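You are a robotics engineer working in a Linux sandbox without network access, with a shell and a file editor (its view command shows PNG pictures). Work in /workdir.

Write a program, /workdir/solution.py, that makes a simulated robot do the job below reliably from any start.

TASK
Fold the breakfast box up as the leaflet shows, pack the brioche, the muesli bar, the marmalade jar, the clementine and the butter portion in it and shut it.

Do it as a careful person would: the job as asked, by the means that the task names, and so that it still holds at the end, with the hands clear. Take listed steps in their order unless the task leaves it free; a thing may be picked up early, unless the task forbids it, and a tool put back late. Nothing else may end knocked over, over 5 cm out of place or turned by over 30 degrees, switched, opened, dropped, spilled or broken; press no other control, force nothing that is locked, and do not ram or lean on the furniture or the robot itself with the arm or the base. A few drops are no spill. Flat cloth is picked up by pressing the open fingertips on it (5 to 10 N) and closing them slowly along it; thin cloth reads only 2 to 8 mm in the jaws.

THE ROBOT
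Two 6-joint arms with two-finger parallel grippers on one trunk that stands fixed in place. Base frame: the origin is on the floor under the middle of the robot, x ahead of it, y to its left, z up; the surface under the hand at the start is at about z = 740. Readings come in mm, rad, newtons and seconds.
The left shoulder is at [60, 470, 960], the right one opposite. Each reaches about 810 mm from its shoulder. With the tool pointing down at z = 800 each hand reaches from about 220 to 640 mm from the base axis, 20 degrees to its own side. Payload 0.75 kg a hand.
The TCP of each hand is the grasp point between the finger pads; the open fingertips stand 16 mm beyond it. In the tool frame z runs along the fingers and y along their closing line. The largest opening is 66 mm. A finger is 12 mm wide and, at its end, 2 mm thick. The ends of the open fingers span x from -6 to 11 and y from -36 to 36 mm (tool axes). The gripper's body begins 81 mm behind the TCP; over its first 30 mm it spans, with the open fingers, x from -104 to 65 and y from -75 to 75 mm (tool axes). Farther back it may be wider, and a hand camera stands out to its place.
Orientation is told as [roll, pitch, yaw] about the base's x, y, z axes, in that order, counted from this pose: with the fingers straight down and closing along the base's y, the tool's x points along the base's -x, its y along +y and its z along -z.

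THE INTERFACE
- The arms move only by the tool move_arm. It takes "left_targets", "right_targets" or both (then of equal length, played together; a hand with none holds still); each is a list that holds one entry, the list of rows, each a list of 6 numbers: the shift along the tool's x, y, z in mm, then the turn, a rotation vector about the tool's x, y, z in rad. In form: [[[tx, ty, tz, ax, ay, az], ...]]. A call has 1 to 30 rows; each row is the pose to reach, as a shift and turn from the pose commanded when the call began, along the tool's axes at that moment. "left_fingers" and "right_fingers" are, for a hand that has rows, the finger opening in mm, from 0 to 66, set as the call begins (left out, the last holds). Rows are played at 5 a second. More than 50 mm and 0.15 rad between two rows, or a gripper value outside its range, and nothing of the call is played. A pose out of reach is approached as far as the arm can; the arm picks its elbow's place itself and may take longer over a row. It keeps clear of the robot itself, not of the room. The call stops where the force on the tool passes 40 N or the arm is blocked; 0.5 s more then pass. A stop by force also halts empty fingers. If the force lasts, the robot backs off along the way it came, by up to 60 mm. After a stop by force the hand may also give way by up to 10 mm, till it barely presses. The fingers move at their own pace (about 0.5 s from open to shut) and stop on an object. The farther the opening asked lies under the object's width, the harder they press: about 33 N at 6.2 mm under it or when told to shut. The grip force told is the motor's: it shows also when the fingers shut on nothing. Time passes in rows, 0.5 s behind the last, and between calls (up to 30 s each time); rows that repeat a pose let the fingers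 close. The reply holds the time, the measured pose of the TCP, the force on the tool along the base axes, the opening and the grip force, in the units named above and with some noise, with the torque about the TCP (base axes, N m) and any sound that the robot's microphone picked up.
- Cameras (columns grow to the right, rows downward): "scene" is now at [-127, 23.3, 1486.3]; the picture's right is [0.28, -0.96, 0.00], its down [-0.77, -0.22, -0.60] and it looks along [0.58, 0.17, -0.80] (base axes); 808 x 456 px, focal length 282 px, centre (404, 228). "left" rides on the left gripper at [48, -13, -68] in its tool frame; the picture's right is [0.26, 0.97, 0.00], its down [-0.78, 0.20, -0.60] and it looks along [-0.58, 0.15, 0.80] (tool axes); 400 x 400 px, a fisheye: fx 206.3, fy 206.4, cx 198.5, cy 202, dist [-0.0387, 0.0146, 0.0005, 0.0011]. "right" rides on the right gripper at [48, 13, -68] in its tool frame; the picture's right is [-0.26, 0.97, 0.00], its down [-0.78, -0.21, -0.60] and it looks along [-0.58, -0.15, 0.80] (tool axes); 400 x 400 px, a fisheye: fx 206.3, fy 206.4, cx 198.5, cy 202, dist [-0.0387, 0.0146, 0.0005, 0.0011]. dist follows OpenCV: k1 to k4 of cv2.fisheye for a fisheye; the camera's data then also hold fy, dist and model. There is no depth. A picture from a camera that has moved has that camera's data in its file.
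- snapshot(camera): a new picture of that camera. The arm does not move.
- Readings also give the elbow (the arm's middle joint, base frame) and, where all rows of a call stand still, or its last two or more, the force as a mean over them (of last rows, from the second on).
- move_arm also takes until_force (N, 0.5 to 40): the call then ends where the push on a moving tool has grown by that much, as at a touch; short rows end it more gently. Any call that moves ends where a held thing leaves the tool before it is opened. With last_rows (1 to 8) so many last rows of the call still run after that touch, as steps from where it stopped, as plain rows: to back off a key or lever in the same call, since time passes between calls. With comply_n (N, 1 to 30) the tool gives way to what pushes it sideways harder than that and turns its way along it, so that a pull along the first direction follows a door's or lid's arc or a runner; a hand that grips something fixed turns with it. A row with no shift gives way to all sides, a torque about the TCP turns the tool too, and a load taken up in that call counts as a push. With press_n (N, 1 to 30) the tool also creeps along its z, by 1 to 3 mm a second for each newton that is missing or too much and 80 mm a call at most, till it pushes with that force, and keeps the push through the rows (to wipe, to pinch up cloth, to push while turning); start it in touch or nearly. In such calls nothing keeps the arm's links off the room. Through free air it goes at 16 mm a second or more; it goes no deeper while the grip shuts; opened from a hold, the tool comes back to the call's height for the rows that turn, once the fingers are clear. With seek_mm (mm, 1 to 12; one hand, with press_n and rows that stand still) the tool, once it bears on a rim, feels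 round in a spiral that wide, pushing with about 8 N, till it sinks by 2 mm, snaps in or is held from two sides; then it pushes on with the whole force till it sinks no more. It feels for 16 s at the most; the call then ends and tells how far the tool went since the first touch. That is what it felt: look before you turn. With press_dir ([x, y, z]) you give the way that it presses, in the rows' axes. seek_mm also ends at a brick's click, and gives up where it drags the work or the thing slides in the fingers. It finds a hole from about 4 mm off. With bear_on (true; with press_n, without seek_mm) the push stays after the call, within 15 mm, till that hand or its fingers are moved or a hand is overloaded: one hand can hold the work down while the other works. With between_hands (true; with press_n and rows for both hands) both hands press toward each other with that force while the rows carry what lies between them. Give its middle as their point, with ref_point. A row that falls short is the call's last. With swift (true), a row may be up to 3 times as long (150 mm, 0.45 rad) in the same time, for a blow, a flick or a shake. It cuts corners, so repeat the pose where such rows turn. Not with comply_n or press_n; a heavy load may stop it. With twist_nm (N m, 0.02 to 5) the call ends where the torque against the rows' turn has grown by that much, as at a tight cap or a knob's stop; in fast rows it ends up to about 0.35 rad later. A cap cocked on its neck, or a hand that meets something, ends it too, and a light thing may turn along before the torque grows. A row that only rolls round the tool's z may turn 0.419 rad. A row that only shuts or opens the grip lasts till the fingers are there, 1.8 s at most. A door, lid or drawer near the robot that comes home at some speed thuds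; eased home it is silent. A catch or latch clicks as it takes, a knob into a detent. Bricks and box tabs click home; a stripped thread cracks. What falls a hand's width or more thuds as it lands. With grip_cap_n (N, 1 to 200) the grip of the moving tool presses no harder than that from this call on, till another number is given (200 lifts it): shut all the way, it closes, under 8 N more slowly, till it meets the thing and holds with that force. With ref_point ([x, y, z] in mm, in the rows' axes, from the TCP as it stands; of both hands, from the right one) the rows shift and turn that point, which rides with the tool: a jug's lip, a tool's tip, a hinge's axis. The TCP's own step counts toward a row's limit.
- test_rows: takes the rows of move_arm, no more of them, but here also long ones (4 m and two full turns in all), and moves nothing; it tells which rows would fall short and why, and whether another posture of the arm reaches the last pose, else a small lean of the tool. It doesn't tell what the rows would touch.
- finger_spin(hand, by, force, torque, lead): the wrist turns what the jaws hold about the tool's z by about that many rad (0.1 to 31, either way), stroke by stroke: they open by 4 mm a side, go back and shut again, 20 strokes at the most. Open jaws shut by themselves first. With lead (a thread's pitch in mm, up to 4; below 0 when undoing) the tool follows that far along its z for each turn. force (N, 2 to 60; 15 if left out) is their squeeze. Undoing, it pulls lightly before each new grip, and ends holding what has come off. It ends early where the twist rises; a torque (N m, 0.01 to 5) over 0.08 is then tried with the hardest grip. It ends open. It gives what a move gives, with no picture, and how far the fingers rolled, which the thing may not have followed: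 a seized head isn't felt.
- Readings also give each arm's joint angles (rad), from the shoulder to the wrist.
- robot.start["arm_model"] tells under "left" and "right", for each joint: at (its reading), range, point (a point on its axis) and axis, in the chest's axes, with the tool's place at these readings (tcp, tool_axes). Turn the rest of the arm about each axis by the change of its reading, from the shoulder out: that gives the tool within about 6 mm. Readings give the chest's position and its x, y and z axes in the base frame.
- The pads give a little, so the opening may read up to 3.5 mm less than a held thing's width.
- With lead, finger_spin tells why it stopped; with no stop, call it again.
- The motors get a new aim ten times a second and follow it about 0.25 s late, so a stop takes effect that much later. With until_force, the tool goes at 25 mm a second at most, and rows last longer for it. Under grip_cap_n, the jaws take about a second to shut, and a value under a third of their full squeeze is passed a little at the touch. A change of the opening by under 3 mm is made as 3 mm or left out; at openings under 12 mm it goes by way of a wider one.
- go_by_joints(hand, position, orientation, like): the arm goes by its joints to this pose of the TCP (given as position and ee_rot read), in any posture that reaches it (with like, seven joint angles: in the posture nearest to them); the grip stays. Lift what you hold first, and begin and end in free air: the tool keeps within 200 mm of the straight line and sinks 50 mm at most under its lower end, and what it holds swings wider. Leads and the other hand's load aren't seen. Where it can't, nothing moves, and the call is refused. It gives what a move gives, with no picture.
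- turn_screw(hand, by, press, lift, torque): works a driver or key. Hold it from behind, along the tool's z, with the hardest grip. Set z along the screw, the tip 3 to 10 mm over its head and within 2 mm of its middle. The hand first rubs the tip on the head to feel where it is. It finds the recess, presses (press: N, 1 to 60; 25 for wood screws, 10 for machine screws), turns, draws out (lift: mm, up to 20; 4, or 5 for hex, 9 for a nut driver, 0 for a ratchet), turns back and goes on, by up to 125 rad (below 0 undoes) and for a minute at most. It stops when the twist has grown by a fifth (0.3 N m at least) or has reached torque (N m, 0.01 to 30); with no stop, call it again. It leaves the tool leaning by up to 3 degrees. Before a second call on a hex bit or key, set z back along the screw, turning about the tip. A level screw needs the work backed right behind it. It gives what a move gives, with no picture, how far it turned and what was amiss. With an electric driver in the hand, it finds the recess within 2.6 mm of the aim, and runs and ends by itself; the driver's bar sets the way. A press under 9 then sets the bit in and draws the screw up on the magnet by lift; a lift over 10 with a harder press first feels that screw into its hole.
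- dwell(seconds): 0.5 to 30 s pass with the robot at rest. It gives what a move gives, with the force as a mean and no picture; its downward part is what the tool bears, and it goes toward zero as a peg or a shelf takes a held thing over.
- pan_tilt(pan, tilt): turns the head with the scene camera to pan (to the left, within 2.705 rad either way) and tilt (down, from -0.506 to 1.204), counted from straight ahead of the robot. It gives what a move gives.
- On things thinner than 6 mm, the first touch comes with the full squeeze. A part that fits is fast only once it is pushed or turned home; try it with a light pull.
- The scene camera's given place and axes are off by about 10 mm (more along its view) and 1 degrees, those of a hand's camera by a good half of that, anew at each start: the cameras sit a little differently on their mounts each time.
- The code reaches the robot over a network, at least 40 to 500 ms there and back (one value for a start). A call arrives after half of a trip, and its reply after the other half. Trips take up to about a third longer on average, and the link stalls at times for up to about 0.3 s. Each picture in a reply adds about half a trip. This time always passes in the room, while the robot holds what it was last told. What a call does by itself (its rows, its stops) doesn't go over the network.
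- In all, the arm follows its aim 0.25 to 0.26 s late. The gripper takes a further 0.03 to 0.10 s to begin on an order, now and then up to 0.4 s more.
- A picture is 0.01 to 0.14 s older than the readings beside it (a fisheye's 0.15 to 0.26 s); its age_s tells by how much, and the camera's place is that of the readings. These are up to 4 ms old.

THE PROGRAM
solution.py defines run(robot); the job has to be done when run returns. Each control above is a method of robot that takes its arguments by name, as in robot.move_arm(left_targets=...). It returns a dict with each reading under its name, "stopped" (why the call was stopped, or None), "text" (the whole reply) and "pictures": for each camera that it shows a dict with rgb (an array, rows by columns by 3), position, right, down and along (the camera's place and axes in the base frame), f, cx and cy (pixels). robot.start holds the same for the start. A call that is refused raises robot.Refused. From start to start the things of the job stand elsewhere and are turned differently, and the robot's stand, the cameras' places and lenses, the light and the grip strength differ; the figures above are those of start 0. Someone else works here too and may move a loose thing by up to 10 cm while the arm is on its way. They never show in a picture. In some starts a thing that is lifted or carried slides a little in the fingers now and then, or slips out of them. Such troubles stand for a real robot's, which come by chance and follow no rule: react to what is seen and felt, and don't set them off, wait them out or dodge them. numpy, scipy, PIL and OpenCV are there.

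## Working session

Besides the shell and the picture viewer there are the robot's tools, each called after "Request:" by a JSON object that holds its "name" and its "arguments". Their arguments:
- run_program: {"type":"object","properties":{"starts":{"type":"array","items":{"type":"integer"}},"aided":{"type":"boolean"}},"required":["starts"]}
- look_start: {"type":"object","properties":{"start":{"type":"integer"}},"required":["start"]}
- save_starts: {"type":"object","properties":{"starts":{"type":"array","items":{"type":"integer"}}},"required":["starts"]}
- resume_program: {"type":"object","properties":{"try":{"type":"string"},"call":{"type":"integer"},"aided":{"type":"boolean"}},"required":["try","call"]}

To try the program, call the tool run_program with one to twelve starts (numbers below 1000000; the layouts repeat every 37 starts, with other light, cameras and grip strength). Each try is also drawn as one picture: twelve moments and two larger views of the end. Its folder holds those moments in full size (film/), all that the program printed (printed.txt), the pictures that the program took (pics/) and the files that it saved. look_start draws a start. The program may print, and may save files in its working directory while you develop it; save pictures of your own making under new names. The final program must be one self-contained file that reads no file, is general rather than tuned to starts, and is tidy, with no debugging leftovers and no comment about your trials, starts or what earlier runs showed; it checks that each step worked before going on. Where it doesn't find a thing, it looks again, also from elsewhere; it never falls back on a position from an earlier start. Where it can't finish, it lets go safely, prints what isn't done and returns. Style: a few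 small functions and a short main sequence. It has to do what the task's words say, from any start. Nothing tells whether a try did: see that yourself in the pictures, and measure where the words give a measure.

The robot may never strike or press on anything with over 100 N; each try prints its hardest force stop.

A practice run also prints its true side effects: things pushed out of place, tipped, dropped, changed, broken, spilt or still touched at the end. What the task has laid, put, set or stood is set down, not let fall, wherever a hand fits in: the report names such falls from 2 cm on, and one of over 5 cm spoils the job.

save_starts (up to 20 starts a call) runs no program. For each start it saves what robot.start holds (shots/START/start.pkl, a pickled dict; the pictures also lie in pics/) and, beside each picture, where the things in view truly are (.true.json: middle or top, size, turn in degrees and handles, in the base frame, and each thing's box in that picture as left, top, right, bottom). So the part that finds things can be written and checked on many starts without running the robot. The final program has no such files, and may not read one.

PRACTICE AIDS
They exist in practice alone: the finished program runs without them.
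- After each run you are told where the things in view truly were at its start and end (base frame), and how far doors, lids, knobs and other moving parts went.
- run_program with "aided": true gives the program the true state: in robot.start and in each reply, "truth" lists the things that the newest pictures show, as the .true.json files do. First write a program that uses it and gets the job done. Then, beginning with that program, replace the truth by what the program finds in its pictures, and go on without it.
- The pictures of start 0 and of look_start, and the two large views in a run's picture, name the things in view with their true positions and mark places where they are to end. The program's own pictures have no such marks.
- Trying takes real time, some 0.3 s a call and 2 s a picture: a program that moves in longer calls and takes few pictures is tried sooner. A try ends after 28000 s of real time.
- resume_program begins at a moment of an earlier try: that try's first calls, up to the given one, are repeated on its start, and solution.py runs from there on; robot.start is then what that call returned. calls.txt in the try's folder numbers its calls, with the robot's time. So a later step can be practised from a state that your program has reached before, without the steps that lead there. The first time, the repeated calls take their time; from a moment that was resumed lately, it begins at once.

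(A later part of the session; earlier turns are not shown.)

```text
truly, at the start (base frame, mm): breakfast box middle [416.0, -218.0, 741.0], turned 155.0 degrees; brioche middle [309.0, 101.0, 757.0], turned 174.0 degrees; breakfast box inside top [416.0, -220.0, 743.0], turned 155.0 degrees; muesli bar middle [481.0, 190.0, 749.0], turned -75.0 degrees; marmalade jar middle [630.0, 216.0, 760.0], turned -121.0 degrees; clementine middle [588.0, 85.0, 759.0], turned 148.0 degrees; butter portion middle [279.0, 12.0, 748.0], turned 169.0 degrees; breakfast box right front ear middle [349.0, -52.0, 741.0], turned to -0.0 degrees (shut 90.0, open 0.0); breakfast box right side middle [298.0, -163.0, 741.0], turned to 0.0 degrees (shut 90.0, open 0.0); breakfast box front wall middle [469.0, -104.0, 741.0], turned to -0.0 degrees (shut 90.0, open 0.0); breakfast box right back ear middle [246.0, -275.0, 741.0], turned to 0.0 degrees (shut 90.0, open 0.0); breakfast box wall top middle [482.0, -74.0, 741.0], turned to -0.0 degrees (shut 90.0, open 0.0); breakfast box inner wall middle [496.0, -46.0, 741.0], turned to -0.0 degrees (shut 90.0, open 0.0); breakfast box back wall middle [364.0, -332.0, 741.0], turned to -0.0 degrees (shut 90.0, open 0.0); breakfast box left front ear middle [586.0, -161.0, 741.0], turned to -0.0 degrees (shut 90.0, open 0.0); breakfast box right lid wing middle [203.0, -395.0, 741.0], turned to 0.0 degrees (shut 90.0, open 0.0)
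truly, at the end (base frame, mm): breakfast box middle [436.0, -262.0, 741.0], turned -165.0 degrees; brioche middle [434.0, -322.0, 760.0], turned 13.0 degrees; breakfast box inside top [437.0, -263.0, 743.0], turned -165.0 degrees; muesli bar middle [422.0, -265.0, 752.0], turned 14.0 degrees; marmalade jar middle [466.0, -205.0, 763.0], turned -107.0 degrees; clementine middle [383.0, -224.0, 762.0], turned 162.0 degrees; butter portion middle [508.0, -282.0, 751.0], turned -75.0 degrees; breakfast box right lid wing middle [400.0, -504.0, 829.0], turned to 90.7 degrees (shut 90.0, open 0.0); breakfast box lid flap middle [514.0, -561.0, 869.0], turned to 78.2 degrees (shut 90.0, open 0.0); breakfast box lid middle [495.0, -486.0, 806.0], turned to -2.5 degrees (shut 90.0, open 0.0); breakfast box left lid wing middle [587.0, -455.0, 829.0], turned to 89.3 degrees (shut 90.0, open 0.0); breakfast box right back ear middle [391.0, -372.0, 771.0], turned to 85.7 degrees (shut 90.0, open 0.0); breakfast box back wall middle [467.0, -380.0, 755.0], turned to 27.3 degrees (shut 90.0, open 0.0); breakfast box left back ear middle [531.0, -337.0, 771.0], turned to 84.1 degrees (shut 90.0, open 0.0); breakfast box right side middle [338.0, -287.0, 771.0], turned to 89.7 degrees (shut 90.0, open 0.0); name card middle [372.0, 559.0, 766.0], turned -84.0 degrees
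truly, parts that move: breakfast box right front ear turns from 90 (shut) to 0 (open) degrees: -0 at the start, -24.1 to 150.1 on the way, 89.6 at the end; breakfast box right side turns from 90 (shut) to 0 (open) degrees: 0 at the start, -1.1 to 146 on the way, 89.7 at the end; breakfast box front wall turns from 90 (shut) to 0 (open) degrees: -0 at the start, -1.9 to 91.1 on the way, 89.6 at the end; breakfast box right back ear turns from 90 (shut) to 0 (open) degrees: 0 at the start, -22.7 to 149.4 on the way, 85.7 at the end; breakfast box wall top turns from 90 (shut) to 0 (open) degrees: -0 at the start, -0.3 to 94 on the way, 81.4 at the end; breakfast box inner wall turns from 90 (shut) to 0 (open) degrees: -0 at the start, -0.1 to 120 on the way, 97.8 at the end; breakfast box back wall turns from 90 (shut) to 0 (open) degrees: -0 at the start, -1.1 to 88.7 on the way, 27.3 at the end; breakfast box left front ear turns from 90 (shut) to 0 (open) degrees: -0 at the start, -18.9 to 148 on the way, 89.6 at the end
Trouble: not packed: brioche
Trouble: not packed: brioche
Trouble: not packed: brioche
Not done: pack the food; shut the lid

start 144: the program ran to its end; ended at 1821 s after 712 calls; force stops 0; side effects: none; picture: runs/140_start144/film.png
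truly, at the start (base frame, mm): breakfast box middle [360.0, -122.0, 741.0], turned -173.0 degrees; brioche middle [311.0, 176.0, 757.0], turned 73.0 degrees; breakfast box inside top [360.0, -124.0, 743.0], turned -173.0 degrees; muesli bar middle [549.0, 118.0, 749.0], turned 4.0 degrees; marmalade jar middle [570.0, 228.0, 760.0], turned -117.0 degrees; clementine middle [396.0, 250.0, 759.0], turned -3.0 degrees; butter portion middle [497.0, 183.0, 748.0], turned -64.0 degrees; breakfast box front wall middle [345.0, 2.0, 741.0], turned to -0.0 degrees (shut 90.0, open 0.0); breakfast box wall top middle [342.0, 35.0, 741.0], turned to -0.0 degrees (shut 90.0, open 0.0); breakfast box inner wall middle [338.0, 66.0, 741.0], turned to -0.0 degrees (shut 90.0, open 0.0); breakfast box right front ear middle [216.0, -16.0, 741.0], turned to -0.0 degrees (shut 90.0, open 0.0); breakfast box right side middle [231.0, -138.0, 741.0], turned to 0.0 degrees (shut 90.0, open 0.0); breakfast box left front ear middle [475.0, 15.0, 741.0], turned to -0.0 degrees (shut 90.0, open 0.0); breakfast box left side middle [490.0, -107.0, 741.0], turned to 0.0 degrees (shut 90.0, open 0.0); breakfast box back wall middle [375.0, -247.0, 741.0], turned to -0.0 degrees (shut 90.0, open 0.0); breakfast box right back ear middle [245.0, -260.0, 741.0], turned to 0.0 degrees (shut 90.0, open 0.0)
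truly, at the end (base frame, mm): breakfast box inside top [434.0, -148.0, 743.0], turned -173.0 degrees; breakfast box back wall middle [446.0, -243.0, 771.0], turned to 87.9 degrees (shut 90.0, open 0.0); breakfast box right back ear middle [374.0, -248.0, 771.0], turned to 89.5 degrees (shut 90.0, open 0.0); breakfast box left back ear middle [517.0, -230.0, 771.0], turned to 89.6 degrees (shut 90.0, open 0.0); breakfast box lid middle [435.0, -153.0, 796.0], turned to 94.0 degrees (shut 90.0, open 0.0); name card middle [335.0, 654.0, 766.0], turned -85.0 degrees; breakfast box right lid wing middle [338.0, -162.0, 773.0], turned to 89.2 degrees (shut 90.0, open 0.0); breakfast box right side middle [333.0, -158.0, 771.0], turned to 89.6 degrees (shut 90.0, open 0.0); name card middle [287.0, 650.0, 766.0], turned -85.0 degrees; card holder middle [311.0, 652.0, 748.0], turned -85.0 degrees; breakfast box left lid wing middle [532.0, -139.0, 773.0], turned to 88.6 degrees (shut 90.0, open 0.0); hopper lid middle [449.0, 681.0, 756.0], turned -85.0 degrees; breakfast box left side middle [535.0, -134.0, 771.0], turned to 89.6 degrees (shut 90.0, open 0.0); leaflet middle [731.0, -217.0, 873.0], turned -99.0 degrees
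truly, parts that move: breakfast box front wall turns from 90 (shut) to 0 (open) degrees: -0 at the start, -2.5 to 91.1 on the way, 89.6 at the end; breakfast box wall top turns from 90 (shut) to 0 (open) degrees: -0 at the start, -0.5 to 93.4 on the way, 82.2 at the end; breakfast box inner wall turns from 90 (shut) to 0 (open) degrees: -0 at the start, -0.3 to 115.7 on the way, 97.1 at the end; breakfast box right front ear turns from 90 (shut) to 0 (open) degrees: -0 at the start, -21.4 to 149.1 on the way, 89.6 at the end; breakfast box right side turns from 90 (shut) to 0 (open) degrees: 0 at the start, 0 to 145.5 on the way, 89.6 at the end; breakfast box left front ear turns from 90 (shut) to 0 (open) degrees: -0 at the start, -21.2 to 147.2 on the way, 89.6 at the end; breakfast box left side turns from 90 (shut) to 0 (open) degrees: 0 at the start, -0.1 to 145.5 on the way, 89.6 at the end; breakfast box back wall turns from 90 (shut) to 0 (open) degrees: -0 at the start, -0.7 to 88.4 on the way, 87.9 at the end
The box is folded, packed and shut.

start 145: the program ran to its end; ended at 1695 s after 695 calls; force stops 0; side effects: none; picture: runs/140_start145/film.png
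truly, at the start (base frame, mm): breakfast box middle [371.0, -163.0, 741.0], turned -165.0 degrees; brioche middle [568.0, 87.0, 757.0], turned -48.0 degrees; breakfast box inside top [372.0, -165.0, 743.0], turned -165.0 degrees; muesli bar middle [575.0, 221.0, 749.0], turned -150.0 degrees; marmalade jar middle [357.0, 248.0, 760.0], turned -96.0 degrees; clementine middle [537.0, 323.0, 759.0], turned -110.0 degrees; butter portion middle [310.0, 177.0, 748.0], turned -179.0 degrees; breakfast box front wall middle [339.0, -42.0, 741.0], turned to -0.0 degrees (shut 90.0, open 0.0); breakfast box wall top middle [331.0, -11.0, 741.0], turned to -0.0 degrees (shut 90.0, open 0.0); breakfast box right front ear middle [214.0, -79.0, 741.0], turned to -0.0 degrees (shut 90.0, open 0.0); breakfast box right side middle [245.0, -197.0, 741.0], turned to 0.0 degrees (shut 90.0, open 0.0); breakfast box inner wall middle [322.0, 20.0, 741.0], turned to -0.0 degrees (shut 90.0, open 0.0); breakfast box left front ear middle [466.0, -11.0, 741.0], turned to -0.0 degrees (shut 90.0, open 0.0); breakfast box left side middle [498.0, -130.0, 741.0], turned to 0.0 degrees (shut 90.0, open 0.0); breakfast box back wall middle [404.0, -285.0, 741.0], turned to -0.0 degrees (shut 90.0, open 0.0); breakfast box right back ear middle [277.0, -316.0, 741.0], turned to 0.0 degrees (shut 90.0, open 0.0)
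truly, at the end (base frame, mm): breakfast box inside top [433.0, -173.0, 743.0], turned -173.0 degrees; breakfast box back wall middle [445.0, -269.0, 771.0], turned to 87.7 degrees (shut 90.0, open 0.0); breakfast box right back ear middle [373.0, -274.0, 771.0], turned to 89.5 degrees (shut 90.0, open 0.0); breakfast box left back ear middle [516.0, -255.0, 771.0], turned to 89.5 degrees (shut 90.0, open 0.0); breakfast box lid middle [434.0, -179.0, 801.0], turned to 91.2 degrees (shut 90.0, open 0.0); name card middle [371.0, 624.0, 766.0], turned -86.0 degrees; breakfast box right lid wing middle [336.0, -187.0, 778.0], turned to 88.3 degrees (shut 90.0, open 0.0); name card middle [323.0, 621.0, 766.0], turned -86.0 degrees; breakfast box right side middle [332.0, -184.0, 771.0], turned to 89.7 degrees (shut 90.0, open 0.0); card holder middle [347.0, 622.0, 748.0], turned -86.0 degrees; breakfast box left lid wing middle [530.0, -163.0, 778.0], turned to 89.3 degrees (shut 90.0, open 0.0); hopper lid middle [485.0, 648.0, 756.0], turned -86.0 degrees; breakfast box left side middle [534.0, -159.0, 771.0], turned to 89.6 degrees (shut 90.0, open 0.0); breakfast box wall top middle [421.0, -79.0, 800.0], turned to 83.0 degrees (shut 90.0, open 0.0); breakfast box lid flap middle [422.0, -87.0, 778.0], turned to 88.5 degrees (shut 90.0, open 0.0)
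truly, parts that move: breakfast box front wall turns from 90 (shut) to 0 (open) degrees: -0 at the start, -2.5 to 90.7 on the way, 89.6 at the end; breakfast box wall top turns from 90 (shut) to 0 (open) degrees: -0 at the start, -0.4 to 93.7 on the way, 83 at the end; breakfast box right front ear turns from 90 (shut) to 0 (open) degrees: -0 at the start, -20.3 to 149 on the way, 89.6 at the end; breakfast box right side turns from 90 (shut) to 0 (open) degrees: 0 at the start, -0.1 to 145.1 on the way, 89.7 at the end; breakfast box inner wall turns from 90 (shut) to 0 (open) degrees: -0 at the start, -0.2 to 116.9 on the way, 96.2 at the end; breakfast box left front ear turns from 90 (shut) to 0 (open) degrees: -0 at the start, -21.3 to 149.1 on the way, 89.6 at the end; breakfast box left side turns from 90 (shut) to 0 (open) degrees: 0 at the start, -0.3 to 145.6 on the way, 89.6 at the end; breakfast box back wall turns from 90 (shut) to 0 (open) degrees: -0 at the start, -2.1 to 88.8 on the way, 87.7 at the end
The box is folded, packed and shut.
```

View /workdir/runs/140_start143/film.png

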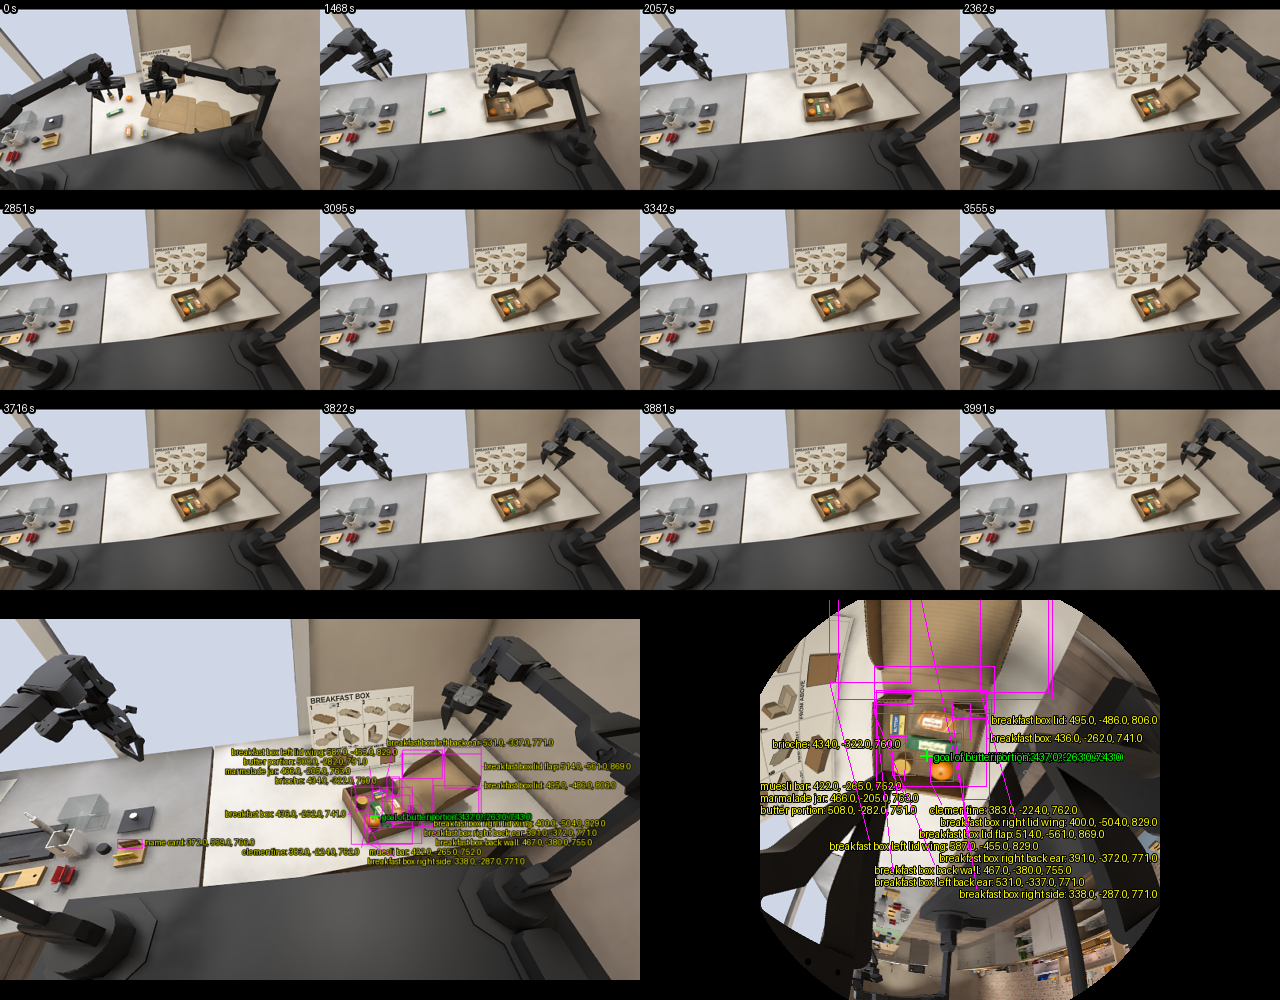

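```bash
cd /workdir; ls dev/p*.py; wc -l dev/p*.py; cat final mk; grep -n "^def \|^class " solution.py | tr '\n' ';' | cut -c1-6000
```

```text
dev/p0_head.py
dev/p1_arm.py
dev/p2_box.py
dev/p2b_food.py
dev/p3_room.py
dev/p4_see.py
dev/p5_fold.py
dev/p6_front.py
dev/p7_lid.py
dev/p7b_pack.py
dev/p8_job.py
dev/p9_run.py
dev/plan0.py
    6 dev/p0_head.py
  312 dev/p1_arm.py
   82 dev/p2_box.py
   40 dev/p2b_food.py
   78 dev/p3_room.py
  363 dev/p4_see.py
  295 dev/p5_fold.py
  140 dev/p6_front.py
  113 dev/p7_lid.py
  221 dev/p7b_pack.py
   97 dev/p8_job.py
   37 dev/p9_run.py
   20 dev/plan0.py
 1804 total
#!/usr/bin/env python
import re
parts = 'p1_arm p2_box p2b_food p3_room p4_see p5_fold p6_front p7_lid p7b_pack p8_job p9_run'.split()
s = ''.join(open(f'/workdir/dev/{p}.py').read() for p in parts); out = []
D = r'(rp|st|fp|mark|dbg_food|keep)\('
for line in s.split('\n'):
    if re.match(r'\s*' + D, line): continue
    out.append(re.sub(r'; (%s|print\().*$' % D, '', line))
open('/workdir/solution.py', 'w').write(open('/workdir/dev/p0_head.py').read() + '\n'.join(out))
#!/bin/sh
cd /workdir; cat dev/p1_arm.py dev/p2_box.py dev/p2b_food.py dev/p3_room.py dev/p4_see.py dev/p5_fold.py dev/p6_front.py dev/p7_lid.py dev/p7b_pack.py dev/p8_job.py dev/p9_run.py dev/dbg.py dev/aid.py "$@" > solution.py
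23:class Trouble(Exception):;27:def unit(v):;32:def rx(a):;37:def ry(a):;42:def rz(a):;47:def pose(p=(0, 0, 0), R=np.eye(3)):;53:def inv(T):;57:def apply(T, points):;61:def turn(point, axis, angle):;67:def nudge(d):;72:def rotvec(R):;76:def blend(A, B, t):;81:def separation(A, B):;86:def raised(T, dz):;101:def drawn_up(q):;106:def backed(T, distance):;110:class Arm:;237:class Body:;315:def reaching(arm, p, tilt):;327:def mirrored(half):;353:def folding(name, angle):;358:class Box:;389:def gripping(x, y, heading):;394:def bent(angle):;398:def across(p, lean=0.0, tilt=0.0, flip=1):;410:def slab_gap(points, length, width, height, corner):;416:class Food:;429:def nearest(foods, points):;434:def breakfast():;451:def platform_gap(points):;456:class Room:;530:class View:;560:def sample(image, pixels):;568:def grid(*axes):;572:def lying(places):;579:def place_of(frame):;583:def spread(places, points):;588:def search(score, middle, span, step, rounds=3):;598:def strongest(strength, pixels, least):;607:def finger_points(opening):;613:def match_fingers(view, mount, opening, reach):;621:def rim_points():;637:def carried(frames, vectors, shift=1):;641:def first_hit(frames, eye, points):;653:def contours(box, view):;668:def match_card(view, box, reach):;680:def misfit(view, frame, points, found, normals):;684:def solve(errors, x, spreads, scale):;694:def find_blank(view):;706:def find_leaflet(view):;722:def find_table(view):;736:def find_mount(arm, shots):;749:def calibrate(scene, blank, shots):;779:def shift_box(box, views, span):;796:def fit_box(box, views, doubts, reaches):;813:def support(box, views):;824:def likeliest(boxes, views):;829:def track(box, views, ranges):;845:def track_lid(box, view):;852:def likeness(view, colours):;861:def unlike_card(view, box):;869:def find_food(food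, view, mask, vacant, middle, span):;886:def outward(name):;891:def turning(box, name, hand, angles):;895:def plan_slide(box):;899:def plan_lift_ear(ear):;905:def plan_lever(ear):;911:def plan_roll_side(side):;916:def plan_fold(name, hand, start, end):;920:def plan_hold(name, hand):;924:def plan_side(side):;930:def plan_ear(ear):;939:def arrive(job, arm, plan, opening, back=60, flip=None, look=True):;949:def take_panel(job, arm, plan, flip=None, ranges={}):;962:def let_go(job, arm, opening=26, back=60):;966:def look_back(job, arm, ranges={}):;977:def place_box(job, tasks, handles, turns=range(-42, 29, 7), later={}):;1000:def press_blank(job, arm, plan, flip):;1006:def lift_ear(job, ear):;1029:def take_ear(job, arm, plan, flip=None):;1041:def lever_side(job, ear):;1059:def flatten_ear(job, ear):;1071:def roll_side(job, side):;1089:def crease_side(job, side):;1110:def side_handles(*sides):;1114:def raise_side(job, ears):;1128:def raise_sides(job):;1141:def plan_pin(box):;1146:def crease_panel(job, name, plan, seconds, rest):;1166:def fold_ears(job):;1185:def rocked(box, angle):;1190:def ploughing(box, front, over, opening):;1199:def plan_plough(box):;1203:def plan_steady(box):;1209:def plan_press(y):;1215:def roll_front(job):;1239:def bear_down(body, arm, T, reading):;1252:def reach_ridge(job, y):;1258:def seat_front(job, y):;1268:def latch_front(job, hold):;1288:def front_holds(job, pinched):;1296:def fold_front(job):;1318:def plan_hold_front(y, heading):;1322:def plan_tip_back(box):;1328:def plan_wing(wing):;1333:def plan_flap(box):;1343:def raise_back(job):;1359:def fold_lid_edges(job):;1374:def pushing_lid(box, angle):;1383:def plan_shut(box):;1387:def plan_tuck(box):;1393:def push_lid(job):;1413:def shut_lid(job):;1432:def grasps(food, skew=False):;1446:def tray_gap(box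, points):;1451:def handling(job, arm, food, frames, hands, widths, awkwardness):;1467:def best_transfer(job, food, arms, targets, skew=False):;1476:def slots(job, food):;1481:def plan_stopover(job, food, arms, taken, onward):;1503:def plan_packing(job, food, arms):;1511:def drag_out(job, food, arm):;1527:def swivel(job, food, arm):;1541:def carry(job, arm, food, start, end):;1558:def close_in(job, food, arm, planner):;1573:def transfer(job, food, arm, planner):;1597:def clear_way(job, taken):;1613:def plan_corners(box):;1617:def food_astray(job):;1624:def pack(job):;1649:def outlooks(arm, target):;1659:class Job:;1744:def stand_clear(job):;1753:def attempt(job, step, tries=3):;1772:def run(robot):;
```

```bash
cd /workdir; cat dev/p2b_food.py dev/p7b_pack.py dev/p8_job.py dev/p9_run.py
```

```text
# ---------------------------------------------------------------- the food
# A colour is log(red / green) + i log(green / blue), with the table taken as grey.

CRUST, GREEN, GOLD, YELLOW, BLUE = 0.28 + 0.33j, -0.4 + 0.28j, 0.15 + 0.52j, 0.08 + 0.38j, -0.17 - 0.15j
PEEL = [0.55 + 0.85j, 0.45 + 0.88j]


def slab_gap(points, length, width, height, corner):
    """How far points lie outside a slab with round corners; negative inside it."""
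    q = np.abs(points[..., :2]) - (length / 2 - corner, width / 2 - corner)
    return np.maximum(np.linalg.norm(np.maximum(q, 0), axis=-1) + np.minimum(q.max(-1), 0) - corner, points[..., 2] - height)


class Food:
    """A thing to pack: its slab, its place in the box, how it is gripped, how clearly it has to show from afar,
    and its coloured patches (slab, colours)."""

    def __init__(self, name, slab, slot, grip_height, squeeze, clearness, *patches):
        self.name, self.slab, self.slot, self.clearness, self.patches = name, slab, slot, clearness, patches
        self.grip_height, self.squeeze, self.round = grip_height, squeeze, slab[0] == slab[1]
        self.frame, self.misses, self.fetched, self.packed, self.dropped = None, 0, False, False, False

    def gap(self, points):
        return slab_gap(apply(inv(self.frame), points), *self.slab)


def nearest(foods, points):
    """How far points lie from the nearest of these foods that has been seen."""
    return np.min([np.full(points.shape[:-1], 500)] + [food.gap(points) for food in foods if food.frame is not None], 0)


def breakfast():
    return [Food("muesli bar", (115, 33, 18, 2), (-10, 1, 0), 6, 4, 0.28, ((115, 35, 9, 2), [GREEN])),
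            Food("butter portion", (44, 32, 16, 2), (64, -40, 90), 6, 3, 0.28, ((46, 36, 9, 2), [YELLOW, BLUE]),
                 ((44, 15, 15, 2), [BLUE])),
            Food("clementine", (52, 52, 38, 26), (-43, 50, 0), 11, 4, 0.38, ((52, 52, 19, 26), PEEL)),
            Food("marmalade jar", (40, 40, 40, 20), (42, 48, 0), 14, 9, 0.5, ((39, 39, 38, 19), [GOLD])),
            Food("brioche", (115, 52, 34, 10), (-18, -59, 0), 11, 3, 0.42, ((84, 46, 16, 19), [CRUST]))]


# ---------------------------------------------------------------- packing

FINGER = ((0, 2, -6, 6), (-12, 7, -10, 8), (-24, 12, -15, 10), (-39, 19, -21, 12), (-55, 24, -26, 14))   # z, thickness, x from, to


def grasps(food, skew=False):
    """Hands that grip a food, in its frame, the widths that they grip and how awkward they are."""
    yaws = range(0, 180, 15) if food.round else (0, 90) if food.slab[0] < 50 else (0,)
    ways = grid(yaws, range(-48, 49, 6), [0] if food.round else (-14, -7, 0, 7, 14), [0], [0])
    if skew and not food.round:
        ways = grid(yaws, range(-48, 49, 12), (-14, 0, 14), (-17, 0, 17), np.array([-0.3, 0, 0.3]) * (food.slab[0] - 30))
    yaw, pitch, roll, askew, shift = ways.T
    widths = np.where(yaw == 90, *food.slab[:2])
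    heights = np.maximum(food.grip_height, 3 + (widths / 2 + 6) * np.abs(roll) * DEG)
    turns = Rotation.from_euler("ZYX", np.c_[yaw + askew, pitch, roll] * DEG).as_matrix()
    hands = np.array([pose((x, 0, z + 8), R @ DOWN) for x, z, R in zip(shift, heights, turns)])
    return backed(hands, -8), widths, np.abs(ways[:, 1:]) @ (1 / 150, 1 / 50, 1 / 150, 1 / 250)


def tray_gap(box, points):
    """How far points lie outside the space between the walls, with the back wall still leaning out."""
    return slab_gap(apply(inv(box.frame), points) + (0, 12, 0), 200, 200, np.inf, 2)


def handling(job, arm, food, frames, hands, widths, awkwardness):
    """How well an arm can hold a food at each of these frames, for each way round of the hand and each grasp."""
    poses, others = frames[:, None] @ hands, [other for other in job.room.food if other is not food]
    fingers = np.array([[(x, s * (width / 2 + 4 + y), z, 1) for z, thickness, *xs in FINGER for x in xs
                         for y in (0, thickness) for s in (-1, 1)] + list(HAND.T) for width in widths])
    scores = []
    for flip, ease in zip(FLIPS, job.room.eases(arm, np.stack([raised(poses, 40), poses], -3), False)):
        points = fingers @ np.swapaxes((poses @ flip)[..., :3, :], -1, -2)
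        gap = tray_gap(job.box, points)
        gap = np.maximum(np.where(tray_gap(job.box, poses[..., None, :3, 3]) < 0, -gap, gap - 10), points[..., 2] - TABLE - 62)
        gap = np.minimum(gap, nearest(others, points)).min(-1)
        ease = np.minimum(ease, platform_gap(points).min(-1) / 15)
        scores.append(np.minimum(np.minimum(ease * 1.5, 1 - awkwardness), 0.6 + 0.4 * np.tanh(gap / 8) - awkwardness / 2))
    return np.array(scores)


def best_transfer(job, food, arms, targets, skew=False):
    """The best way to take a food to one of these frames: score, arm, grasp, width and frame."""
    hands, widths, _ = ways = grasps(food, skew)
    scores = np.array([handling(job, arm, food, np.array([food.frame, *targets]), *ways) for arm in arms])
    scores = np.minimum(scores[:, :, :1], scores[:, :, 1:]) + 0.1 * (scores[:, :, :1] + scores[:, :, 1:])
    arm, flip, target, grasp = best = np.unravel_index(scores.argmax(), scores.shape)
    return scores[best], arms[arm], hands[grasp] @ FLIPS[flip], widths[grasp], targets[target]


def slots(job, food):
    x, y, angle = food.slot
    return [job.box.frame @ pose((x, y, CARD), rz((angle + a) * DEG)) for a in range(0, 360, 30 if food.round else 180)]


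def plan_stopover(job, food, arms, taken, onward):
    """Like best_transfer: to a place on the table, clear of these points, where the onward arm can take it again."""
    places = grid(range(280, 541, 20), range(-120, 341, 20), range(0, 360, 30))
    outline = spread(places, grid(*(np.linspace(-side / 2, side / 2, 4) for side in food.slab[:2]), [5]))
    x, y, _ = np.moveaxis(apply(inv(job.room.table), outline), -1, 0)
    clear = KDTree(taken[:, :2]).query(outline[..., :2], distance_upper_bound=150)[0].clip(0, 150)
    others = nearest([other for other in job.room.food if other is not food], outline)
    gap = np.min([clear - 10, others, x - 10, TABLE_SIZE[1] - 15 - y, job.room.gap(outline)], (0, 2))
    if gap.max() < 2:
        return (0,) + (None,) * 4
    frames, clear, gap = (values[gap >= 2] for values in (lying(places), clear.min(1), gap))
    upright = np.array([pose(UP * food.grip_height, DOWN)]), [food.slab[1]], 0
    reach = {arm: handling(job, arm, food, frames, *upright).max((0, 2)) for arm in {*arms, onward}}
    plans = []
    for arm in arms:
        worth = np.min([reach[arm] + 0.3, reach[onward], gap / 15], 0) + (gap + clear) / 1500
        targets = list(frames[np.argsort(worth)[-24:]])
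        plain = best_transfer(job, food, [arm], targets)
        plans.append(plain if plain[0] > 0.3 else best_transfer(job, food, [arm], targets[::2], True))
    return max(plans, key=lambda plan: plan[0])


def plan_packing(job, food, arms):
    """Like best_transfer: to the box if that can be done, which adds 2 to the score, else to a stopover."""
    direct = best_transfer(job, food, arms, slots(job, food))
    if direct[0] > (0.1 if food.fetched and not food.packed else 0.55):
        return direct[0] + 2, *direct[1:]
    return plan_stopover(job, food, arms, job.box.points(), job.body.right)


def drag_out(job, food, arm):
    """Presses lightly on a food that lies too near the platform to be gripped, and draws it out into the open."""
    def over(x, z):
        return pose((max(x, food.frame[0, 3]), food.frame[1, 3], TABLE + food.slab[2] + z), ry(44 * DEG) @ DOWN) @ FLIPS[1]
    body = job.body
    body.travel(arm, over(245, 58), 10)
    job.seek(food, job.view(arm), [], food.frame[:2, 3], 120)
    body.move(arm, [over(194, 18), over(189, 9)], 4)
    unloaded = arm.force[2]
    for z in range(8, -9, -1):
        body.move(arm, [over(187, z)]); rp(body, z, arm)
        if arm.force[2] > unloaded + 3:
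            break
    body.withdraw(arm, [over(300, z), over(300, 60)], 8); fp(job, 'dragged', arm, food)


def swivel(job, food, arm):
    """Pushes one end of a food that no hand can grip, so that it comes to point at the arm's shoulder."""
    body, (length, width, *_) = job.body, food.slab
    x, y, _ = np.sign(apply(inv(food.frame), arm.shoulder))
    pushes = [np.array([reaching(arm, apply(food.frame, (end * x * length * 0.3, -end * y * (width / 2 + d), 9)), tilt) @ flip
                        for d in (28, -20)]) for end in (1, -1) for tilt in (20, 35, 48) for flip in FLIPS]
    eases = np.minimum(job.room.eases(arm, np.array(pushes), False)[0], 0.6)
    if eases.max() < 0:
        return
    start, end = pushes[eases.argmax()]
    body.travel(arm, raised(start, 60), 0)
    body.move(arm, [start, end, blend(end, start, 0.2), raised(blend(end, start, 0.2), 70)], 8)


def carry(job, arm, food, start, end):
    """Carries a gripped food, high enough even if it slides to the fingertips. Tells whether it is still held."""
    line, others = np.linspace(start[:3, 3], end[:3, 3], 16), [other for other in job.room.food if other is not food]
    reach = food.slab[0] / 2 + 30
    obstacle = 68 if tray_gap(job.box, line).min() < reach else 42 if nearest(others, line).min() < reach else 0
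    height = max(15, obstacle + food.slab[2] - food.grip_height)
    turns = [arm.tip_at(q)[:3, :3] for q in np.linspace(*(arm.joints_for(raised(T, height)) for T in (start, end)), 16)]
    way = [pose(p + UP * height, R) for p, R in zip(line, turns)]
    held, before = arm.opening - 12, job.box.frame
    if not job.body.move(arm, way, 12, free=True, holding=True):
        return False
    if tray_gap(job.box, line[-1]) < 0:
        job.look(arm)
        end = job.box.frame @ inv(before) @ end
    return job.body.move(arm, [raised(end, height), raised(end, 6), end], 6, holding=True) and arm.opening > held


def close_in(job, food, arm, planner):
    """Brings a hand over a food till its camera sees it there. Tells whether it does."""
    height, others = 80, [other for other in job.room.food if other is not food]
    for _ in range(4):
        expected, (score, _, hand, *_) = food.frame[:3, 3], planner(job, food, [arm])
        if score < 0.05:
            break
        job.body.travel(arm, raised(food.frame @ hand, height), 66)
        if not job.seek(food, job.view(arm), others, expected[:2], 120):
            height += 35
        elif np.linalg.norm(food.frame[:3, 3] - expected) < 25:
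            return True
    return False


def transfer(job, food, arm, planner):
    """Takes a food to where the planner wants it. Gives the plan's score, or 0 if the food didn't get there."""
    body = job.body
    if not close_in(job, food, arm, planner):
        return 0
    score, _, hand, width, target = planner(job, food, [arm])
    if score < 0.05:
        return 0
    start, end = food.frame @ hand, target @ hand; print(food.name, arm.name, '%.2f' % score, place_of(food.frame).round(), place_of(target).round(), 'tilt %.0f' % (np.arccos(-hand[2, 2]) / DEG))
    body.swing(arm, [arm.joints_for(raised(start, 70))], min(66, width + 18))
    body.move(arm, [raised(start, 12), start], 6)
    body.move(arm, [raised(start, np.clip(start[2, 3] - 3 - arm.tip[2, 3], -6, 0))], 3)
    body.grip(arm, 0, food.squeeze, 10); fp(job, 'grip', arm, food)
    gripped = arm.opening > width - 18
    arrived = gripped and carry(job, arm, food, start, raised(end @ inv(start) @ arm.tip, 1.5))
    if arrived:
        food.frame = target
    if gripped:
        food.packed = tray_gap(job.box, arm.tip[:3, 3]) < 15
        food.dropped = food.packed and not arrived
    fp(job, 'set', arm, food)
    body.withdraw(arm, [arm.aim] * 3 + [raised(arm.aim, 80)], 8, min(66, arm.opening + 10))
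    return score * arrived


def clear_way(job, taken):
    """Sets aside the food that lies where the box or the hands are about to go, at these points."""
    body, planner = job.body, partial(plan_stopover, taken=taken, onward=job.body.left)
    for _ in range(8):
        foods = [food for food in job.room.loose if nearest([food], taken).min() < 8]
        plans = {food: planner(job, food, body.arms) for food in foods}
        food = max(plans, key=lambda food: plans[food][0], default=None)
        if food is None or plans[food][0] < 0.1:
            return
        arm = plans[food][1]
        body.retire(body.left if arm is body.right else body.right)
        transfer(job, food, arm, planner)
        body.retire(arm)
        job.locate_food([job.view()])


def plan_corners(box):
    return np.array([box.frame @ pose((x, y, 10), rz(45 * DEG) @ DOWN) for x, y in ((60, -50), (60, 50), (-40, 50), (-60, 190))])


def food_astray(job):
    """The food that is seen outside the tray or where it fell. Once all has been set down, each is looked for again."""
    view, astray = job.view(), [food for food in job.room.food if food.dropped or not food.packed]
    job.box = track(job.box, [view], {})
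    return job.locate_food(job.overviews(), astray) if astray else job.locate_food([view], job.room.food)


def pack(job):
    body = job.body
    place_box(job, [(body.right, plan_corners)], FRONT_HANDLES)
    body.retire(body.right)
    for _ in range(24):
        plans = {food: plan_packing(job, food, body.arms) for food in food_astray(job)}
        due = [food for food in plans if not food.packed or plans[food][0] > 2 and food.misses < 5]
        if not due:
            break
        food = max(due, key=lambda food: (food.packed, plans[food][0] - food.misses - tray_gap(job.box, food.frame[:3, 3]) / 1000))
        score, arm, *_ = plans[food]
        if score < 0.1:
            arm = min(body.arms, key=lambda arm: np.linalg.norm(food.frame[:3, 3] - arm.shoulder))
            (drag_out if food.frame[0, 3] < 275 else swivel)(job, food, arm)
        else:
            score = transfer(job, food, arm, plan_packing)
            food.fetched = food.fetched or score > 0
        body.retire(arm)
        food.misses += score < 0.1
    if job.room.loose:
        raise Trouble("not packed: " + ", ".join(food.name for food in job.room.loose))


# ---------------------------------------------------------------- the job

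def outlooks(arm, target):
    """Varied poses of a hand, well above the table, from which its camera sees the target."""
    way = (target - arm.shoulder)[:2]
    far = np.clip(np.linalg.norm(way) - 30, 420, 610)
    for radius, swing, height, tilt, roll in ((280, 0, 290, (far - 400) / 7, 0), (far - 40, 14, 200, 20, -85),
                                              (far, 0, 110, 25, -20), (far - 40, -12, 200, 20, 60), (far, 0, 230, 45, 145)):
        p = arm.shoulder[:2] + radius * rz(swing * DEG)[:2, :2] @ unit(way)
        yield reaching(arm, (min(p[0], 460), p[1], TABLE + height), tilt) @ pose(R=rz(-roll * DEG))


class Job:
    """The robot and what it knows of the room and the box."""

    def __init__(self, robot):
        self.body, self.room, self.box, self.head, self.creased = Body(robot), None, None, None, []

    def view(self, arm=None):
        if arm is None:
            return View(self.body.picture("scene"), self.head)
        self.body.wait(0.5)
        return View(self.body.picture(arm.name), arm.forward(arm.q + arm.offsets) @ arm.mount)

    def look(self, arm, ranges={}):
        """Finds the box in the views of a hand and the head. Tells whether it is seen to lie on the table."""
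        views = [self.view(arm), self.view()]
        self.box = track(self.box, views, ranges)
        seen, missed = support(self.box, views)
        return missed.sum() < 0.85 * seen.sum()

    def seek(self, food, view, others, middle=(480, 80), span=400):
        """Looks for a food on the table, or in the tray if it was dropped, but not at these others. Tells if it is seen."""
        def vacant(points):
            (x, y, _), eye = apply(inv(self.room.table), points).T, view.frame[:3, 3]
            around = (points + grid((-15, 15), (-15, 15), [food.slab[2] / 2])[:, None]).reshape(-1, 3)
            card = np.sort(first_hit(self.box.frames(), eye, around).reshape(4, -1), 0)[1]
            in_sight = np.isinf(card) & (self.room.gap(np.linspace(points, eye, 16)).min(0) > 0)
            in_sight |= food.dropped & (tray_gap(self.box, points) < -12)
            return in_sight & (x > 0) & (x < TABLE_SIZE[0]) & (y < TABLE_SIZE[1]) & (nearest(others, points) > 8)
        mask = unlike_card(view, self.box) if food.dropped else 1
        frame, clearness = find_food(food, view, mask, vacant, middle, span); dbg_food(self, food, view, frame, clearness)
        seen = clearness > (food.clearness if view.distant else 0.28)
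        if seen:
            food.packed = tray_gap(self.box, frame[:3, 3]) < -12
            food.frame = raised(frame, CARD * food.packed)
        return seen

    def locate_food(self, views, foods=None):
        """Finds these foods, or those that aren't packed yet, on the table in as many of these views as it takes."""
        foods, found = foods or self.room.loose, []
        rest = [food for food in self.room.food if food not in foods]
        for view in views:
            for food in foods:
                if food not in found and self.seek(food, view, found + rest):
                    found.append(food)
            if len(found) == len(foods):
                break
        return found

    def overviews(self):
        """Views of the table: by the head, and then by the hands from ever new places."""
        yield self.view()
        for arm, target in ((self.body.left, (350, 100, TABLE)), (self.body.right, (500, -100, TABLE))):
            for T in outlooks(arm, target):
                self.body.travel(arm, raised(T, 40), 66)
                view = self.view(arm)
                self.body.retire(arm)
                yield view

    def survey(self):
        body = self.body
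        body.play({arm: arm.swing([drawn_up(arm.goal), drawn_up(np.eye(6)[0] * 0.15)]) for arm in body.arms}, free=True)
        for pan in (-0.1, -0.5, 0.3):
            body.robot.pan_tilt(pan=pan, tilt=0.85)
            body.wait(0.5)
            scene = self.view()
            blank, clearness = find_blank(scene)
            if clearness > 0.12:
                break
        else:
            raise Trouble("the blank is not to be seen")
        shots = {arm: [] for arm in body.arms}
        for arm in body.arms:
            for T in outlooks(arm, apply(blank, (0, 40, 0))):
                body.swing(arm, [arm.joints_for(T)], 66)
                shots[arm].append((self.view(arm), arm.q, arm.opening))
            body.retire(arm)
        self.box = calibrate(scene, blank, shots); keep(self, shots, scene)
        self.head, self.room = scene.frame, Room(find_leaflet(scene), find_table(scene))
        views = [scene] + [shot[0] for arm in shots for shot in shots[arm]]
        moved = separation(track(self.box, [self.view()], {}).frame, self.box.frame)[0] > 10
        if moved or min(support(self.box, [view])[0].sum() for view in views) < 40:
            raise Trouble("the pictures don't agree on where the blank lies")
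        self.locate_food(views)


def stand_clear(job):
    """Lets go with both hands and takes them away, twice over in case one is in the other's way."""
    for arm in job.body.arms[::-1] * 2:
        with suppress(Trouble, job.body.robot.Refused):
            if arm.tip[2, 3] < TABLE + 200:
                let_go(job, arm, min(66, arm.opening + 22))
            job.body.retire(arm)


def attempt(job, step, tries=3):
    """Does a step, beginning anew where it has got to if there is trouble. Tells whether it is done."""
    for _ in range(tries):
        try:
            step(job)
            return True
        except (Trouble, job.body.robot.Refused) as trouble:
            print("Trouble:", trouble)
        stand_clear(job)
        if job.box:
            job.box = track(job.box, [job.view()], {})
    return False


STEPS = (("find the box and the food", Job.survey), ("fold the sides up", raise_sides), ("fold the ears in", fold_ears),
         ("fold and latch the front wall", fold_front), ("fold the back wall up", raise_back),
         ("fold the lid's wings and flap", fold_lid_edges), ("pack the food", pack), ("shut the lid", shut_lid))


def run(robot):
    job = Job(robot)
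    for done, (_, step) in enumerate(STEPS):
        if not attempt(job, step):
            print("Not done:", "; ".join(what for what, _ in STEPS[done:]))
            return
    print("The box is folded, packed and shut.")
```

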